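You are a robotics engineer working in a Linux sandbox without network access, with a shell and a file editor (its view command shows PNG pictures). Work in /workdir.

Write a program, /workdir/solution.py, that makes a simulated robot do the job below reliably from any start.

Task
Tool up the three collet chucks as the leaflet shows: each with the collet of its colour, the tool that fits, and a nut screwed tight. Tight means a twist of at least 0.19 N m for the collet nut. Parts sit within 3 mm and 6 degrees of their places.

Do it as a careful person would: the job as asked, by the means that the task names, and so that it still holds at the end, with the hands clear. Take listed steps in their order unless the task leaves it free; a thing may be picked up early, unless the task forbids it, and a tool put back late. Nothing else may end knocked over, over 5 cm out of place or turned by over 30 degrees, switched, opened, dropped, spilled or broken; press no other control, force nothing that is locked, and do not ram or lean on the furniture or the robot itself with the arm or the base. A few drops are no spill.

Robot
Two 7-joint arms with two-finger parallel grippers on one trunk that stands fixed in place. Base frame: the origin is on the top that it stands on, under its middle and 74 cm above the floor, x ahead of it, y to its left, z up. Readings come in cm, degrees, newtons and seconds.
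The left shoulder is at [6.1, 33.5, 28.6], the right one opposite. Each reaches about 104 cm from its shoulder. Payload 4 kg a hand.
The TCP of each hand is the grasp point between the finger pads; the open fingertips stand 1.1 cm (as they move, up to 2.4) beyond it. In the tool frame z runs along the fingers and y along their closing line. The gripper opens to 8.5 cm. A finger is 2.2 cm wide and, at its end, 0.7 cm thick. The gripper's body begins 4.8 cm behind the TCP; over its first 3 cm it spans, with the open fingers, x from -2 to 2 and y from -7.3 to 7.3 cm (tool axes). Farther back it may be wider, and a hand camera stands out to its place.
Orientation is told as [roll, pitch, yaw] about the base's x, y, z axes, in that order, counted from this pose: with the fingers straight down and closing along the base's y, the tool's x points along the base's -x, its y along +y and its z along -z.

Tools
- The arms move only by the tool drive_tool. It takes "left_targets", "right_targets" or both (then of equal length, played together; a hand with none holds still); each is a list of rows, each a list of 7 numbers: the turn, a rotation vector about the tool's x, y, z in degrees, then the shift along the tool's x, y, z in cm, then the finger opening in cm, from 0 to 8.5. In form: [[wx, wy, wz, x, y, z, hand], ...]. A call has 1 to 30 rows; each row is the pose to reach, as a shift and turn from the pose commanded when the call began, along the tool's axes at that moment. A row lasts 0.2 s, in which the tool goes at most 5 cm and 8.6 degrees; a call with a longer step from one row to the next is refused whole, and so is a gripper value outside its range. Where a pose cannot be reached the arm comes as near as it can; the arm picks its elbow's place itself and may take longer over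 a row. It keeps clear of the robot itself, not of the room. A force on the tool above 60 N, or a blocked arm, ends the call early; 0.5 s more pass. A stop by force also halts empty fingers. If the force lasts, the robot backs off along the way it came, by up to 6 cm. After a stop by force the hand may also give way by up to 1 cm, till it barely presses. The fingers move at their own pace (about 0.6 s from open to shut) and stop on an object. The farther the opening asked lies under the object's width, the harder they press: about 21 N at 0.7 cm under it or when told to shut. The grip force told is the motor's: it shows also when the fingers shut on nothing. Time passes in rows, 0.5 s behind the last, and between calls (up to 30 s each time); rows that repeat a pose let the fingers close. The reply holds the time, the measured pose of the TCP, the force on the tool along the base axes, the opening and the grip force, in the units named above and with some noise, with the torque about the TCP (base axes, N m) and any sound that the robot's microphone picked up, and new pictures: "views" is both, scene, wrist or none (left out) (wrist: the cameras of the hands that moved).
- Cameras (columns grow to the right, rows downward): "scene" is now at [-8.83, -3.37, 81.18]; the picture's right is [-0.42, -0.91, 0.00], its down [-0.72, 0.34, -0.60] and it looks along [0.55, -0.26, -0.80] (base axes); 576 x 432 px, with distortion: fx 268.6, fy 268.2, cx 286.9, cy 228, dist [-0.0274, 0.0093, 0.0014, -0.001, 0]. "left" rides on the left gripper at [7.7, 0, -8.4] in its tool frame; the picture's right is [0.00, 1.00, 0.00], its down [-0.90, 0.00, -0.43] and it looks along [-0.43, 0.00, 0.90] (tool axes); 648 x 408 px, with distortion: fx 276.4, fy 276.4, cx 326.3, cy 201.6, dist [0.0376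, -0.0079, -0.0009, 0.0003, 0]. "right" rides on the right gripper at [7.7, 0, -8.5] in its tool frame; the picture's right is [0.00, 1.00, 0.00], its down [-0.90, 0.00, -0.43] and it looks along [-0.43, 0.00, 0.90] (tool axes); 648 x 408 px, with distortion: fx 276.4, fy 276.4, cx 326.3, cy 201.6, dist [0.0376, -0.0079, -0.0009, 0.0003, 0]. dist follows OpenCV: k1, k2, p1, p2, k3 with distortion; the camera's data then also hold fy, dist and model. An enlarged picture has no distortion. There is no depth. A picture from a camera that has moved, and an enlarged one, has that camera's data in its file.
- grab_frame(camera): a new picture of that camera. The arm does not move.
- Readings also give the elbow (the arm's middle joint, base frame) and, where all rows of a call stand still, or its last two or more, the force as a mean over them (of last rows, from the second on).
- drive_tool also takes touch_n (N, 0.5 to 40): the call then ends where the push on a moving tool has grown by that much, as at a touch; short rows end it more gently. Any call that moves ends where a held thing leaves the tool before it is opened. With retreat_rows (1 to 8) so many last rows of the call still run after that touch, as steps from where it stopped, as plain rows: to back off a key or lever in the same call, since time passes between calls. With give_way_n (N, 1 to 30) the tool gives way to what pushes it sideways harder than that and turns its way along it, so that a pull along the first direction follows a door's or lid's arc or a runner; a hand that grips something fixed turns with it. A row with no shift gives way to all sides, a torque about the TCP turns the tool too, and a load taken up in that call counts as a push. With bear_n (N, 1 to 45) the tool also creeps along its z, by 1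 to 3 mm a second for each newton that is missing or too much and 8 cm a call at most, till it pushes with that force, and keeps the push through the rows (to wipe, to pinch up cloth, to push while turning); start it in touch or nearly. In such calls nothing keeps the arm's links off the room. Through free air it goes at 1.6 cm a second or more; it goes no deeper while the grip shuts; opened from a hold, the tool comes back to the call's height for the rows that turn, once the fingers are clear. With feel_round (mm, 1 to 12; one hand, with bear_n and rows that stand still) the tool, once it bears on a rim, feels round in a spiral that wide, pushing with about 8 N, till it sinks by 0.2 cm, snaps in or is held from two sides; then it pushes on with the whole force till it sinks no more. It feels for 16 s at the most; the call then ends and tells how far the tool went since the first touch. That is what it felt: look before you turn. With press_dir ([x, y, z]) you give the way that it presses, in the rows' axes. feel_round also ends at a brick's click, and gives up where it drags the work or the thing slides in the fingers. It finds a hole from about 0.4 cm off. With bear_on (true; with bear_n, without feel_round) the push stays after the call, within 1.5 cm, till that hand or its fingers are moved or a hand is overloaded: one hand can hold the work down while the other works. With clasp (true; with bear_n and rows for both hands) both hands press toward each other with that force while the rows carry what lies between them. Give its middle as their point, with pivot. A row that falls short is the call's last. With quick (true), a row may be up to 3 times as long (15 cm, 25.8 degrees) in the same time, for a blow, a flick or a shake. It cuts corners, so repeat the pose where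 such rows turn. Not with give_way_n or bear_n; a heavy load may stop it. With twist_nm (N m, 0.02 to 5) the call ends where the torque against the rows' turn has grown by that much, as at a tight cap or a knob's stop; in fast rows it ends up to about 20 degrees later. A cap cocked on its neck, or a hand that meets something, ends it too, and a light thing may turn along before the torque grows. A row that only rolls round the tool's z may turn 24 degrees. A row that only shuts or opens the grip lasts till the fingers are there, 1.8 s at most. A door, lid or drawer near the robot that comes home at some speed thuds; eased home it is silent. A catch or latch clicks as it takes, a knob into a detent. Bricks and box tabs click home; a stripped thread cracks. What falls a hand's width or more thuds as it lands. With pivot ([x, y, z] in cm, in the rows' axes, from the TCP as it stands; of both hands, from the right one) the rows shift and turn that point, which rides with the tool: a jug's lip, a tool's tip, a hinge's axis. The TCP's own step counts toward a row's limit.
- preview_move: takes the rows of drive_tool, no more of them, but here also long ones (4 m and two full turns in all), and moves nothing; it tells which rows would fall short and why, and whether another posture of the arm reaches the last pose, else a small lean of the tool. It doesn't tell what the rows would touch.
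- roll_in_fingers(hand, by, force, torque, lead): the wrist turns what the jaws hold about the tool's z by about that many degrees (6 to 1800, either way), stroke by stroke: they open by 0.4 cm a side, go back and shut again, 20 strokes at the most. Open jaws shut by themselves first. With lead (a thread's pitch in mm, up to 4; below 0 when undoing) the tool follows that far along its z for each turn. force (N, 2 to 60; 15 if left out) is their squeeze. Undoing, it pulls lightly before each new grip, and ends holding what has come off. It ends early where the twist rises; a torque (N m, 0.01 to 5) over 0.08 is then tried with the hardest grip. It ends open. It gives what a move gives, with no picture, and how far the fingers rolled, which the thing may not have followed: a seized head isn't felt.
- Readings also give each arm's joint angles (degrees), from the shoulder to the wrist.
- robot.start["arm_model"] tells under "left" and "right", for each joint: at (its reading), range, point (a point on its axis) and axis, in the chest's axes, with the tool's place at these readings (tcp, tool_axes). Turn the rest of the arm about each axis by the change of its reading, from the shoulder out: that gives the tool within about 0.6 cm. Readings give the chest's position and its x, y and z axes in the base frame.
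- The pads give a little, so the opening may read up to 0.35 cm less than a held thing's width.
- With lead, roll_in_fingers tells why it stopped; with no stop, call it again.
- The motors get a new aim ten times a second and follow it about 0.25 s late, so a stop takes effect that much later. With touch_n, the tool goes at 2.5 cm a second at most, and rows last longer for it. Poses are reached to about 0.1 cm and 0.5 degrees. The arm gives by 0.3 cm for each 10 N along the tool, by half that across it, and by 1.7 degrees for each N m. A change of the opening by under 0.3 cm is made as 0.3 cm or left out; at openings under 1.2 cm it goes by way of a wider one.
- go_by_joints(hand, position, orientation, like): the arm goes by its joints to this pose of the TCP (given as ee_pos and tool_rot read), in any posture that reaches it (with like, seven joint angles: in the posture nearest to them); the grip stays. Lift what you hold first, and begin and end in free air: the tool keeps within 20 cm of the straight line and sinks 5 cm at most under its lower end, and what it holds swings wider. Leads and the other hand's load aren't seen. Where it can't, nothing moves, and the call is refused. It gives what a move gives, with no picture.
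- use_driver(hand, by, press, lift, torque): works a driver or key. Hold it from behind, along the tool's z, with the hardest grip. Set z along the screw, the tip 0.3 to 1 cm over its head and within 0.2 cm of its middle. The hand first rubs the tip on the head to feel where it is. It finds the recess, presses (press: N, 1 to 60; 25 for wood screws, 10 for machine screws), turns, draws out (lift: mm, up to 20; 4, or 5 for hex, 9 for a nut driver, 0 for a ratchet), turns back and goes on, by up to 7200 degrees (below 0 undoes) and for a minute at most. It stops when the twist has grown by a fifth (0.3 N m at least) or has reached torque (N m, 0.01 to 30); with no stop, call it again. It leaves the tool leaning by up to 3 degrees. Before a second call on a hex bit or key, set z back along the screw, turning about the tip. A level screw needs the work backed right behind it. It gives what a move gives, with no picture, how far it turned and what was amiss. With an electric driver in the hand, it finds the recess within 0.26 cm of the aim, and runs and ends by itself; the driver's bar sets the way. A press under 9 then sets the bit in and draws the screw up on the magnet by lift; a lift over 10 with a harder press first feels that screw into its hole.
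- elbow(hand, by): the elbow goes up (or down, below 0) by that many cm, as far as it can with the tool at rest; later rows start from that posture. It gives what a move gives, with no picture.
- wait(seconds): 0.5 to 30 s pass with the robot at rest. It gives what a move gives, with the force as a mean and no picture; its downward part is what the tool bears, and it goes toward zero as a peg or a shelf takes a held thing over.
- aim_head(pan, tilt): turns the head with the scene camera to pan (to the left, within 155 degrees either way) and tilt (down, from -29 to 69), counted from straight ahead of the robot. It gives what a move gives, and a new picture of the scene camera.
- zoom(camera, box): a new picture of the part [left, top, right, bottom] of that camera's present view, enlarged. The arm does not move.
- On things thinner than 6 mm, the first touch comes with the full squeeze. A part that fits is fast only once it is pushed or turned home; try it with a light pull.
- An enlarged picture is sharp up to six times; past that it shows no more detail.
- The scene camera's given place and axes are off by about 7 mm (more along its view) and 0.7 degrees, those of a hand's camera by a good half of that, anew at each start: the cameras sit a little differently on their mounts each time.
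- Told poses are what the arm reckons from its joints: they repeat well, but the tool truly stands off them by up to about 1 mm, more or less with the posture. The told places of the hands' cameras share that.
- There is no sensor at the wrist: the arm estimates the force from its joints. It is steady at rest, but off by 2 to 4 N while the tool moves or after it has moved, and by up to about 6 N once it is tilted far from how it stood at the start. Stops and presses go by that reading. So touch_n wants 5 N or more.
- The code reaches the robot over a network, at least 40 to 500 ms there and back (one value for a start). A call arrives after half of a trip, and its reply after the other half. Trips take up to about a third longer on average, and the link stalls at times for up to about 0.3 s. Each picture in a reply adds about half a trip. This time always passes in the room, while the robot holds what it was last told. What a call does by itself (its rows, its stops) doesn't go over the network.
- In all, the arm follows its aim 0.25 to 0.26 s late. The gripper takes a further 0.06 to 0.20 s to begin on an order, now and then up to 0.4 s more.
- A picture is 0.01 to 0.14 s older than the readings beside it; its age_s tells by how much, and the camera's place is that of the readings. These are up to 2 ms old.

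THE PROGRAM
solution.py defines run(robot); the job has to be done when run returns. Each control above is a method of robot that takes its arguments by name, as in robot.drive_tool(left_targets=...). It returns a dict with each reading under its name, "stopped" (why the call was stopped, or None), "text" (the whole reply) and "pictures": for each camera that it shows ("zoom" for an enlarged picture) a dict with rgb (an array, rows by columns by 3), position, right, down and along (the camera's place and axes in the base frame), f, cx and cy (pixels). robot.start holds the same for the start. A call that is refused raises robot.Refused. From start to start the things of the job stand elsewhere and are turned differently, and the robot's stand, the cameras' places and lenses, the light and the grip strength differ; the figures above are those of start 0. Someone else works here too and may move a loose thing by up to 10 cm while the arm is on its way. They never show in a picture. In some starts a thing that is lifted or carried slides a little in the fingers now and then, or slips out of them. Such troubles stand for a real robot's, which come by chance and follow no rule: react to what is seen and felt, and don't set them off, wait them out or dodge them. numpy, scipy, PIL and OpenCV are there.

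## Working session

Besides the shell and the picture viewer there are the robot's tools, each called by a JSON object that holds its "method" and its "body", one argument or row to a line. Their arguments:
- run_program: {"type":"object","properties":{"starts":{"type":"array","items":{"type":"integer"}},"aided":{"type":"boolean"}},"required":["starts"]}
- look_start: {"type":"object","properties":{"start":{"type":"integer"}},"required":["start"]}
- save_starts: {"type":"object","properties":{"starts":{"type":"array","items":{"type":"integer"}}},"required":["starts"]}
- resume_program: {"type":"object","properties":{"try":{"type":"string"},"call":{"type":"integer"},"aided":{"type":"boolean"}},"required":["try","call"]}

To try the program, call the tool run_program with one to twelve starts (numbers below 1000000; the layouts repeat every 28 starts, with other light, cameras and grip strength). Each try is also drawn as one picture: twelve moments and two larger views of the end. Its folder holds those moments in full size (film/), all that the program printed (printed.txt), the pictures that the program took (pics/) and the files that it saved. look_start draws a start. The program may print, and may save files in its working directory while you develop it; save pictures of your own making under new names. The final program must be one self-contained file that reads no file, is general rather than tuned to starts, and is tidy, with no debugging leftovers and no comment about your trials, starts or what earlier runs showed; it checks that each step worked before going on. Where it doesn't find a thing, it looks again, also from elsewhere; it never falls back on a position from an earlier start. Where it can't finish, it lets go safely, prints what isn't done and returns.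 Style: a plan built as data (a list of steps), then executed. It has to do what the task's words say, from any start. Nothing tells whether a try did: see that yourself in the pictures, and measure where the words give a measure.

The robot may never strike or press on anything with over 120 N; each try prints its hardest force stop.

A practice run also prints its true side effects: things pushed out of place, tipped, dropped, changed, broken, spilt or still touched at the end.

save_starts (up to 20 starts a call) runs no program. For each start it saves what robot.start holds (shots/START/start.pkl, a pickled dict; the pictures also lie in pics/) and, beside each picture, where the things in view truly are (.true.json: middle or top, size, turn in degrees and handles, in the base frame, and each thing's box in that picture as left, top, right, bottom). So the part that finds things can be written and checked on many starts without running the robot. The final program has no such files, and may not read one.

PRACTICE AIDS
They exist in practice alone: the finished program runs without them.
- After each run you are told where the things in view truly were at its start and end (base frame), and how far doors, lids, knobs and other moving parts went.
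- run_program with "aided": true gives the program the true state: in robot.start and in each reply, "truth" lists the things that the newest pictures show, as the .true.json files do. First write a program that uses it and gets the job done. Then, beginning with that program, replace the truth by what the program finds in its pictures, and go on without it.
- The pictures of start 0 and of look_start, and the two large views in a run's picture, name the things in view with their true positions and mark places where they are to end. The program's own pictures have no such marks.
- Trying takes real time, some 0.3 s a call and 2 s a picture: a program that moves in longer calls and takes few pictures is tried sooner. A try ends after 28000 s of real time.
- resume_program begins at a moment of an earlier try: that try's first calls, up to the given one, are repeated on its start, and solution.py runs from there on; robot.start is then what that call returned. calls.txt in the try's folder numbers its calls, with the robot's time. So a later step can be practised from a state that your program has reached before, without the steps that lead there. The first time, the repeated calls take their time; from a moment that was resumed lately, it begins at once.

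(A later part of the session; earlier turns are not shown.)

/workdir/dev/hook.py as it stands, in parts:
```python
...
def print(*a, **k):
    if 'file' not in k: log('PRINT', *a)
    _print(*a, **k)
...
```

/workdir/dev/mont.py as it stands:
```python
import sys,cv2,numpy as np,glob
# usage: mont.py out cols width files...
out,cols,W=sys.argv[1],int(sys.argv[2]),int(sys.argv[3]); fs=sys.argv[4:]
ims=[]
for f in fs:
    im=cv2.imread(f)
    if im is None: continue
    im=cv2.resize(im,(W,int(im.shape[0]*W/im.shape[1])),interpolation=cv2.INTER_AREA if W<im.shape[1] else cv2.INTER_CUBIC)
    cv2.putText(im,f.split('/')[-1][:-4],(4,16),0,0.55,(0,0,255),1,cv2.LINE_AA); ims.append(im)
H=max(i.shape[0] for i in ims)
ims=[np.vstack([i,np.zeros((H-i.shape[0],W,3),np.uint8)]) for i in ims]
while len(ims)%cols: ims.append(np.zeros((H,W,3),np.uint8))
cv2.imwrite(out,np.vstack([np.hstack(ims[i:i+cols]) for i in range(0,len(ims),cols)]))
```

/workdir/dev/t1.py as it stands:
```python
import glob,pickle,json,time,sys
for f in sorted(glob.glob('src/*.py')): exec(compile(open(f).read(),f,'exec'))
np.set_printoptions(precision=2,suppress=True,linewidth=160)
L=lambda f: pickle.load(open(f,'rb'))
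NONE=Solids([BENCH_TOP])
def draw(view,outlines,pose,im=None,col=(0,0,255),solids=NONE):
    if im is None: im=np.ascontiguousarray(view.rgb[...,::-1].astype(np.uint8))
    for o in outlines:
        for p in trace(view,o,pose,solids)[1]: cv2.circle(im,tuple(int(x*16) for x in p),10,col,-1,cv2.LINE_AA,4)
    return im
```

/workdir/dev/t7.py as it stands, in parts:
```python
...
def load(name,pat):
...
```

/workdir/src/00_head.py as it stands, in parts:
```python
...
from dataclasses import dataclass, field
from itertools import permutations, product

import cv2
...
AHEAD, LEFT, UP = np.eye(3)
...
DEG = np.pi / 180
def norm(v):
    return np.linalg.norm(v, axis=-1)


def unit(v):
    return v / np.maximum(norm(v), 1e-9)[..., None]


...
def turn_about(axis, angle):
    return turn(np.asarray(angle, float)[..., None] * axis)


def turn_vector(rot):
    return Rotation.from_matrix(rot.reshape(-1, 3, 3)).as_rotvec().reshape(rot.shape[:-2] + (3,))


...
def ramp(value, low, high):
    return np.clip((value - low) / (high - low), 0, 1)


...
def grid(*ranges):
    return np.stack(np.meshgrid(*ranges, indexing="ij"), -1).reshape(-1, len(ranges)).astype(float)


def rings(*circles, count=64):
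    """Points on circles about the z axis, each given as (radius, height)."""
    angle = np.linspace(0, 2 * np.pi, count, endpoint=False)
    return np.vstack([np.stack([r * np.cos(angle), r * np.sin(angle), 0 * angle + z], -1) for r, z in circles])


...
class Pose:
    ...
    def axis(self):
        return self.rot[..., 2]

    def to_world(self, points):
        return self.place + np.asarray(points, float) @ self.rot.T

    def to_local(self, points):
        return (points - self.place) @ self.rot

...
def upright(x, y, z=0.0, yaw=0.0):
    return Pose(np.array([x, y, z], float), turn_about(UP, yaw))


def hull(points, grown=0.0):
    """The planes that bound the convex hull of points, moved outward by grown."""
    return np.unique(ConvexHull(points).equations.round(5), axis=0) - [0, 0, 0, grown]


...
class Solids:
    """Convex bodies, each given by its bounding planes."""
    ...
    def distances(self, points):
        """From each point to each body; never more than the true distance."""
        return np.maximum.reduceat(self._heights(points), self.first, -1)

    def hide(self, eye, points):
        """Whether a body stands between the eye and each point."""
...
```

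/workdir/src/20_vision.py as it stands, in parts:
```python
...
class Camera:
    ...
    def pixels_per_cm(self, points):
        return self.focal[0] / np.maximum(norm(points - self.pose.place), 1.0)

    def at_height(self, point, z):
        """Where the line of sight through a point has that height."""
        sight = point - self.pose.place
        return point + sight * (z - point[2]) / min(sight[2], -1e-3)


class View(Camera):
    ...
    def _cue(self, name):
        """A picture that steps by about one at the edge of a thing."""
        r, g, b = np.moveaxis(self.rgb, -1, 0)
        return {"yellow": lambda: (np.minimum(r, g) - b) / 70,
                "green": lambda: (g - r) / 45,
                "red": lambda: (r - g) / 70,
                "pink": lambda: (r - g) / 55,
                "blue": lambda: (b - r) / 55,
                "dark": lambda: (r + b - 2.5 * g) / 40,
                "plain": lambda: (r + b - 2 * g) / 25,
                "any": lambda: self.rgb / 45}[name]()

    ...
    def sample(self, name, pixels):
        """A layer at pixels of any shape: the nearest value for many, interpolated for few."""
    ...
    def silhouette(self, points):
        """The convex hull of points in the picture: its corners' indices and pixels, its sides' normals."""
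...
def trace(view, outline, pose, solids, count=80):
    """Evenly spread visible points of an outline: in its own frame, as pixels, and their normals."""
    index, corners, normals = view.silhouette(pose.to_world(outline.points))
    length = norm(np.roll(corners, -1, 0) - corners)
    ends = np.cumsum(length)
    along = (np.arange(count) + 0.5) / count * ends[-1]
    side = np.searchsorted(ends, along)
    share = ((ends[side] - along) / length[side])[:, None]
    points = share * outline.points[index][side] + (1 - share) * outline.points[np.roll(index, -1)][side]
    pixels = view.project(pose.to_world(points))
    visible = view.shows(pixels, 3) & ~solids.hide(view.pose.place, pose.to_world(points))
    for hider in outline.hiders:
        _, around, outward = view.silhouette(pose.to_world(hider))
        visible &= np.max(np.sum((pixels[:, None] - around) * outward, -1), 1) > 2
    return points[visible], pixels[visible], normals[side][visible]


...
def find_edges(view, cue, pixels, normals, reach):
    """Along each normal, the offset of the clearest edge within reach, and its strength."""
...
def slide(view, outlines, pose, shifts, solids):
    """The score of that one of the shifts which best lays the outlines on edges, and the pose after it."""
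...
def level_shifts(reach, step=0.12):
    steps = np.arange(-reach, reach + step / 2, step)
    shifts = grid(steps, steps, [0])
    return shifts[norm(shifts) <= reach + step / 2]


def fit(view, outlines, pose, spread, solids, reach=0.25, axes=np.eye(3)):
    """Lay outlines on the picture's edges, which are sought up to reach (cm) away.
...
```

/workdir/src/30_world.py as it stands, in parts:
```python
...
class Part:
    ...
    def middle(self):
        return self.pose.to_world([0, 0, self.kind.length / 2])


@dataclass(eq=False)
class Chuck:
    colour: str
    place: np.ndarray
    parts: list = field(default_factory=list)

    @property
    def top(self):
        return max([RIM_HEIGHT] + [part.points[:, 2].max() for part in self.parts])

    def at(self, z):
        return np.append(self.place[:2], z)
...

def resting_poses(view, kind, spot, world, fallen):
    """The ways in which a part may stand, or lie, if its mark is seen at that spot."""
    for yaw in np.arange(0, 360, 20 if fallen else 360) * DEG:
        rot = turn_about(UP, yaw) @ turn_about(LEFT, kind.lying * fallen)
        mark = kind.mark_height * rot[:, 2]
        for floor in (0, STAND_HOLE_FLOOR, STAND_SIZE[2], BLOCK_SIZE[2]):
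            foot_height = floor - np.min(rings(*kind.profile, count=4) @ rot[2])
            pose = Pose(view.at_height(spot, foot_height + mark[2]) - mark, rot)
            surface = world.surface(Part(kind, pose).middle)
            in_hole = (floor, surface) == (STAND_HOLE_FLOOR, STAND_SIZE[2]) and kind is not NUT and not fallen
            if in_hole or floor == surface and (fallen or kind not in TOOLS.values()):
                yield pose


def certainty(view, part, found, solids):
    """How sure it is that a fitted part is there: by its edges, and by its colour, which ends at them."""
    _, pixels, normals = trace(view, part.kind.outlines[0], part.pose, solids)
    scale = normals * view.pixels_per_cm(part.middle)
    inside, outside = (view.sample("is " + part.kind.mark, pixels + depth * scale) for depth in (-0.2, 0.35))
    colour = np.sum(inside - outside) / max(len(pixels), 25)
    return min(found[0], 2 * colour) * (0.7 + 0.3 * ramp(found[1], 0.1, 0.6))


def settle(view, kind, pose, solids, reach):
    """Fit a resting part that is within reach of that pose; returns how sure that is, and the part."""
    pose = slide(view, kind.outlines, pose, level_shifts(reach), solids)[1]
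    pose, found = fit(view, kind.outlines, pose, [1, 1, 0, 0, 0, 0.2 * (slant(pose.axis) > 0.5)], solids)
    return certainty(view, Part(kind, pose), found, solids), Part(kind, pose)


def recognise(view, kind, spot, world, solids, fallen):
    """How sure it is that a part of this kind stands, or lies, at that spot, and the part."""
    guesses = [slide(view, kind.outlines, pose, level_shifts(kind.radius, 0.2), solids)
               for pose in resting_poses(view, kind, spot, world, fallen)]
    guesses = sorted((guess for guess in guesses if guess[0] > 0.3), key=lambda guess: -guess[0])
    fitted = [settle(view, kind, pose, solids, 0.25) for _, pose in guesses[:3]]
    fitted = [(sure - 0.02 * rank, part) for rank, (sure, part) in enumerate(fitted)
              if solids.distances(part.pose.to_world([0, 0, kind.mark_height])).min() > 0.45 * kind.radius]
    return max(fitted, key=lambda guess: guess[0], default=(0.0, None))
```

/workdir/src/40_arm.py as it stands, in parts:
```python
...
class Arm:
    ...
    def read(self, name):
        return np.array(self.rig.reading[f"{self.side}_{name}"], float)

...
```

```bash
cd /workdir; cp -r src /tmp/src_013; cat > src/10_parts.py <<'E'
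# ------------------------------------------------------------------------------- the parts

# An outline is the edge of the convex hull of its points. The cue names the picture in which the
# inside is brighter than the outside. Where the thing's own body hides it, it is not looked for.
Outline = namedtuple("Outline", "points cue body", defaults=(None,))


def outlines_of(*pieces):
    """The outlines of a body of revolution; each piece is a cue and then pairs of radius and height."""
    body = Solids([hull(rings(*profile, count=16)) for _, *profile in pieces if len(profile) > 1])
    return [Outline(rings(*profile), cue, body) for cue, *profile in pieces]


FLANGE_TOP = 6.4
RIM_HEIGHT = 9.4
CAP_HEIGHT = 10.6
THREAD_LEAD_MM = 1.5

BLOCK_SIZE = np.array([28.0, 8.6, 5.0])
STAND_SIZE = np.array([17.0, 11.0, 1.8])
STAND_HOLE_FLOOR = 0.4
LEAFLET_WIDTH, LEAFLET_DEPTH, LEAFLET_HEIGHT, LEAFLET_LEAN = 42.0, 19.3, 26.5, 15.0
LEAFLET_SHAPE = np.array([[x, y, z] for x in (-LEAFLET_WIDTH / 2, LEAFLET_WIDTH / 2) for y, z in (
    (0, 0), (0, 0.5), (LEAFLET_LEAN - 0.2, LEAFLET_HEIGHT), (LEAFLET_LEAN + 0.2, LEAFLET_HEIGHT), (LEAFLET_DEPTH, 0))])

# A chuck's place is the middle of the top of its dark flange.
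CHUCK_ROW = grid([-9.5, 0, 9.5], [0], [FLANGE_TOP])
NOSE_PROFILE = ((1.65, 0), (1.65, RIM_HEIGHT - FLANGE_TOP))
FLANGE_PROFILE = ((2.3, 0), (2.3, BLOCK_SIZE[2] - FLANGE_TOP))
FLANGE = outlines_of(("dark", *FLANGE_PROFILE), ("any", *NOSE_PROFILE))[0]
BAND = rings((1.65, 0.75))


@dataclass(frozen=True, eq=False)
class Kind:
    """A body of revolution; heights count from its foot."""
    name: str
    mark: str           # the colour by which it is found ...
    mark_height: float  # ... and where that is
    outlines: list      # the first is that of the coloured piece
    stands: bool        # whether it can stand on its ends
    lying: float        # slant of its axis when it lies on its side
    grip_height: float
    grip_width: float
    bite: float         # how far the fingertips reach past the grip height
    rest: float         # height of its foot when it has been set into a chuck
    floor: float        # what the fingertips stay above when they put it there
    play: float         # how far off the chuck's axis it may go in

    @cached_property
    def profile(self):
        points = np.vstack([outline.points for outline in self.outlines])
        return np.unique(np.c_[norm(points[:, :2]), points[:, 2]].round(2), axis=0)

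    @property
    def radius(self):
        return self.profile[:, 0].max()

    @property
    def length(self):
        return self.profile[:, 1].max()


def collet(colour):
    outlines = outlines_of((colour, (0.964, 2.8), (0.964, 3.18), (0.82, 3.4)),
                           ("any", (0.89, 0), (1.255, 2.55), (1.255, 2.74), (0.964, 2.8)))
    return Kind(f"{colour} collet", colour, 3.1, outlines, stands=True, lying=82 * DEG,
                grip_height=2.6, grip_width=2.5, bite=0.8, rest=7.2, floor=RIM_HEIGHT, play=0.15)


def tool(name, mark, shank_radius, head, *nose):
    shank = ("any", (shank_radius - 0.04, 0), (shank_radius, 0.04), (shank_radius, 4.5))
    radius = max(head[1:])[0]
    return Kind(name, mark, 5.4, outlines_of(head, shank, *nose), stands=False,
                lying=np.pi / 2 - (radius - shank_radius) / 4.6,
                grip_height=5.25, grip_width=2 * radius, bite=0.7, rest=6.6, floor=CAP_HEIGHT, play=0.05)


# A nut is set on the start of the thread, and goes down to NUT_SEAT when it is screwed on.
NUT = Kind("nut", "dark", 1.0, outlines_of(("dark", (2.0, 0), (2.03, 0.25), (2.03, 1.91), (1.96, 2.0)),
                                           ("any", (1.12, 2.0)), ("any", (1.65, 0))), stands=True, lying=90 * DEG,
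           grip_height=1.0, grip_width=4.15, bite=0.6, rest=9.2, floor=FLANGE_TOP, play=0.08)
NUT_SEAT = 8.6

# What the leaflet shows: by the colour of the chuck, its collet and the tool whose shank fits that.
COLLETS = {colour: collet(colour) for colour in ("yellow", "green", "red")}
TOOLS = {
    "yellow": tool("grinding point", "pink", 0.29, ("pink", (0.67, 4.5), (0.73, 4.62), (0.73, 6.2), (0.25, 6.97))),
    "green": tool("deburring brush", "blue", 0.39, ("blue", (0.45, 4.35), (0.73, 4.63), (0.73, 6.0), (0.65, 6.95))),
    "red": tool("edge finder", "dark", 0.49, ("black", (0.62, 4.4), (0.68, 4.43), (0.68, 5.96), (0.62, 6.0)),
                ("any", (0.48, 6.0), (0.48, 6.44)), ("any", (0.195, 6.44), (0.195, 7.0))),
}
KINDS = [*COLLETS.values(), *TOOLS.values(), NUT]


E
python3 - <<'E'
import re
p='src/00_head.py'; s=open(p).read()
s=s.replace("from itertools import permutations, product\n","from functools import cached_property\nfrom itertools import permutations, product\n")
open(p,'w').write(s)
p='src/20_vision.py'; s=open(p).read()
s=s.replace('''    for hider in outline.hiders:
        _, around, outward = view.silhouette(pose.to_world(hider))
        visible &= np.max(np.sum((pixels[:, None] - around) * outward, -1), 1) > 2
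''','''    if outline.body:
        visible &= ~outline.body.hide(pose.to_local(view.pose.place), points)
''')
s=s.replace('''                "plain": lambda''','''                "black": lambda: -np.maximum(r, g) / 50,
                "plain": lambda''')
open(p,'w').write(s)

p='src/30_world.py'; s=open(p).read()
i=s.index('def resting_poses')
s=s[:i]+'''def resting_poses(view, kind, spot, world, fallen):
    """The ways in which a part may stand, or may have fallen, if its mark is seen at that spot."""
    attitudes = [(yaw, kind.lying) for yaw in np.arange(0, 360, 20) * DEG] + [(0, np.pi)] * kind.stands
    for yaw, lean in attitudes if fallen else [(0, 0)]:
        rot = turn_about(UP, yaw) @ turn_about(LEFT, lean)
        mark = kind.mark_height * rot[:, 2]
        for floor in (0, STAND_HOLE_FLOOR, STAND_SIZE[2], BLOCK_SIZE[2]):
            foot_height = floor - np.min(rings(*kind.profile, count=4) @ rot[2])
            pose = Pose(view.at_height(spot, foot_height + mark[2]) - mark, rot)
            surface = world.surface(Part(kind, pose).middle)
            in_hole = (floor, surface) == (STAND_HOLE_FLOOR, STAND_SIZE[2]) and kind is not NUT and not fallen
            if in_hole or floor == surface and (fallen or kind.stands):
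                yield pose


def judged(view, kind, pose, found, solids):
    """How sure it is that a fitted part is there, by its edges and by its colour, which ends at them."""
    part = Part(kind, pose)
    _, pixels, normals = trace(view, kind.outlines[0], pose, solids)
    scale = normals * view.pixels_per_cm(part.middle)
    inside, outside = (view.sample("is " + kind.mark, pixels + depth * scale) for depth in (-0.2, 0.35))
    colour = np.sum(inside - outside) / max(len(pixels), 25)
    return Guess(min(found[0], 0.2 + 2 * colour) * (0.7 + 0.3 * ramp(max(found[1:]), 0.1, 0.8)), part)


def surest(guesses):
    return max(guesses, key=lambda guess: guess.sure, default=Guess(0.0, None))


def best_scored(slides, count):
    return [pose for score, pose in sorted(slides, key=lambda slid: -slid[0])[:count] if score > 0.3]


def settle(view, kind, pose, solids, reach):
    """Fit a resting part that is within reach of that pose; one that lies may be propped up on something."""
    pose = slide(view, kind.outlines, pose, level_shifts(reach), solids)[1]
    spread = [1, 1, 0.1, 0.06, 0.06, 0.2] if Part(kind, pose).lies else [1, 1, 0, 0, 0, 0]
    return judged(view, kind, *fit(view, kind.outlines, pose, spread, solids), solids)


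def recognise(view, kind, spot, world, solids, fallen):
    """The best guess at a part of this kind that stands, or has fallen, at that spot."""
    slides = [slide(view, kind.outlines, pose, level_shifts(kind.radius, 0.2), solids)
              for pose in resting_poses(view, kind, spot, world, fallen)]
    guesses = [settle(view, kind, pose, solids, 0.25) for pose in best_scored(slides, 4)]
    return surest(Guess(sure - 0.015 * rank, part) for rank, (sure, part) in enumerate(guesses)
                  if solids.distances(part.mark).min() > 0.45 * kind.radius)


def sitting(view, kind, place, solids):
    """The best guess at a part of this kind that sits, at whatever height, on the upright axis through place."""
    slides = [slide(view, kind.outlines, upright(*place[:2], kind.rest + high), np.outer([-0.1, 0, 0.1], UP), solids)
              for high in np.arange(-0.6, 2.5, 0.3)]
    return surest(judged(view, kind, *fit(view, kind.outlines, pose, [0.03, 0.03, 1, 0.01, 0.01, 0], solids), solids)
                  for pose in best_scored(slides, 1))


def in_fingers(view, part, hand, solids):
    """The best guess at a held part, which may have slid or swung between the fingers since it was at that pose."""
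    kind, pose = part.kind, part.pose
    closing, grip = hand.rot[:, 1], np.array([0, 0, kind.grip_height])
    sight = unit(pose.to_world(grip) - view.pose.place)
    shifts = np.outer(np.arange(-1.6, 1.65, 0.1), np.cross(closing, sight))
    slides = []
    for swing, depth in product(np.arange(-42, 43, 7) * DEG, (-0.7, 0, 0.7, 1.4)):
        rot = turn_about(closing, swing) @ pose.rot
        slides.append(slide(view, kind.outlines, Pose(pose.to_world(grip) + depth * sight - rot @ grip, rot), shifts, solids))
    best = None
    for start in [pose] + best_scored(slides, 3):
        fitted, found = fit(view, kind.outlines, start, [0.4, 0.1, 0.4, 0.01, 0.12, 0], solids, axes=hand.rot)
        score = np.mean(sorted(found)[-2:]) + 0.05 * (start is pose)
        best = surest([Guess(score, Part(kind, fitted))] + [best] * bool(best))
    return best


'''
s=s.replace('''        return self.pose.to_world([0, 0, self.kind.length / 2])

''','''        return self.pose.to_world([0, 0, self.kind.length / 2])

    @property
    def mark(self):
        return self.pose.to_world([0, 0, self.kind.mark_height])

    @property
    def lies(self):
        return abs(self.pose.axis[2]) < 0.95


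Guess = namedtuple("Guess", "sure part")

''')
open(p,'w').write(s)
E
cat > dev/t9.py <<'E'
exec(open('dev/t7.py').read().split("if __name__")[0])
rng=np.random.default_rng(int(sys.argv[1]))
for name in sys.argv[2:]:
    D=load(name,'runs/013_*/k*held.pkl'); R=[]
    for d in D[::2]:
        hand,kind=d['hand'],d['kind']; ref=d['pose']; row=[]
        for pert in (0,1):
            sw=pert*rng.uniform(-25,25)*DEG; sh=pert*hand.rot@np.array([rng.uniform(-.8,.8),0,rng.uniform(-.8,.8)])
            g=np.array([0,0,kind.grip_height]); rot=turn_about(hand.rot[:,1],sw)@ref.rot
            t0=time.time(); s,p=in_fingers(d['v'],Part(kind,Pose(ref.to_world(g)+sh-rot@g,rot)),hand,NONE)
            e=(p.pose.place-ref.place); ex=hand.rot[:,0]*[1,1,0]; a=turn_vector(p.pose.rot@ref.rot.T)@hand.rot[:,1]/DEG
            row+=[s,e@unit(ex),e[2],a]
        R.append(row)
    R=np.array(R); print(name,len(R),'t%.1f'%(time.time()-t0),'sure min',R[:,[0,4]].min(0),'\n  mean',R.mean(0),'\n  std ',R.std(0),'\n  max ',np.abs(R).max(0))
E
OMP_NUM_THREADS=1 python3 dev/t9.py 0 collet nut & OMP_NUM_THREADS=1 python3 dev/t9.py 0 'grinding point' 'deburring brush' 'edge finder'; wait
```

```text
grinding point 6 t0.1 sure min [0.57 0.5 ] 
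  mean [ 0.66  0.   -0.03 -0.02  0.58 -0.1  -0.07 -0.7 ] 
  std  [0.06 0.08 0.13 0.37 0.06 0.53 0.29 7.72] 
  max  [ 0.74  0.09  0.19  0.76  0.68  1.27  0.43 17.11]
deburring brush 7 t0.1 sure min [0.66 0.63] 
  mean [ 0.74  0.02 -0.02 -0.12  0.7   0.05  0.3  -1.48] 
  std  [0.05 0.05 0.07 0.24 0.05 0.15 0.36 2.47] 
  max  [0.8  0.1  0.11 0.42 0.79 0.32 0.9  7.48]
edge finder 5 t0.1 sure min [0.97 0.89] 
  mean [ 0.98  0.02 -0.03  0.29  0.92  0.19 -0.31  3.88] 
  std  [0.02 0.04 0.1  0.33 0.03 0.04 0.17 1.18] 
  max  [1.01 0.06 0.17 0.7  0.96 0.26 0.55 5.66]
collet 17 t0.1 sure min [0.63 0.59] 
  mean [ 0.72 -0.19 -0.06 -1.04  0.7  -0.32 -0.2   2.9 ] 
  std  [ 0.04  0.39  0.25  3.64  0.06  0.75  0.47 19.17] 
  max  [ 0.79  1.21  0.69 10.78  0.82  1.89  1.33 72.48]
nut 9 t0.1 sure min [0.58 0.53] 
  mean [ 0.76  0.02 -0.    0.56  0.72  0.02 -0.01  0.49] 
  std  [0.12 0.08 0.11 0.58 0.13 0.09 0.12 0.61] 
  max  [0.93 0.13 0.24 1.05 0.93 0.16 0.28 1.05]
```

```bash
cd /workdir; cat > dev/t10.py <<'E'
exec(open('dev/t7.py').read().split("if __name__")[0])
import os
def marks(v,kind,pose,solids=NONE):
    im=np.ascontiguousarray(np.clip(v.rgb[...,::-1]*1.3,0,255).astype(np.uint8))
    for o in kind.outlines:
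        _,px,n=trace(v,o,pose,solids); off,s=find_edges(v,o.cue,px,n,max(4,.1*v.pixels_per_cm(pose.place)))
        for p,nn,a,b in zip(px,n,off,s):
            ok=b>0.155 and abs(a)<1.8
            cv2.circle(im,tuple(int(x*16) for x in p),14,(0,255,255) if ok else (0,0,255) if b>0.155 else (255,0,0),-1,cv2.LINE_AA,4)
    return im
if __name__=='__main__':
  out=[]
  for name,idx in (('collet',(0,9,16,22)),('grinding point',(0,7)),('deburring brush',(3,)),('nut',(0,7))):
    D=load(name,'runs/013_*/k*held.pkl')
    for i in idx:
        d=D[i]; s,p=in_fingers(d['v'],Part(d['kind'],d['pose']),d['hand'],NONE)
        n='/tmp/%s%d_%.2f.png'%(name[:3],i,s); cv2.imwrite(n,marks(d['v'],d['kind'],p.pose)[100:,170:478]); out.append(n)
  os.system('python3 dev/mont.py /tmp/m.png 3 460 '+' '.join(out))
E
python3 dev/t10.py
```

```text
(no output)
```

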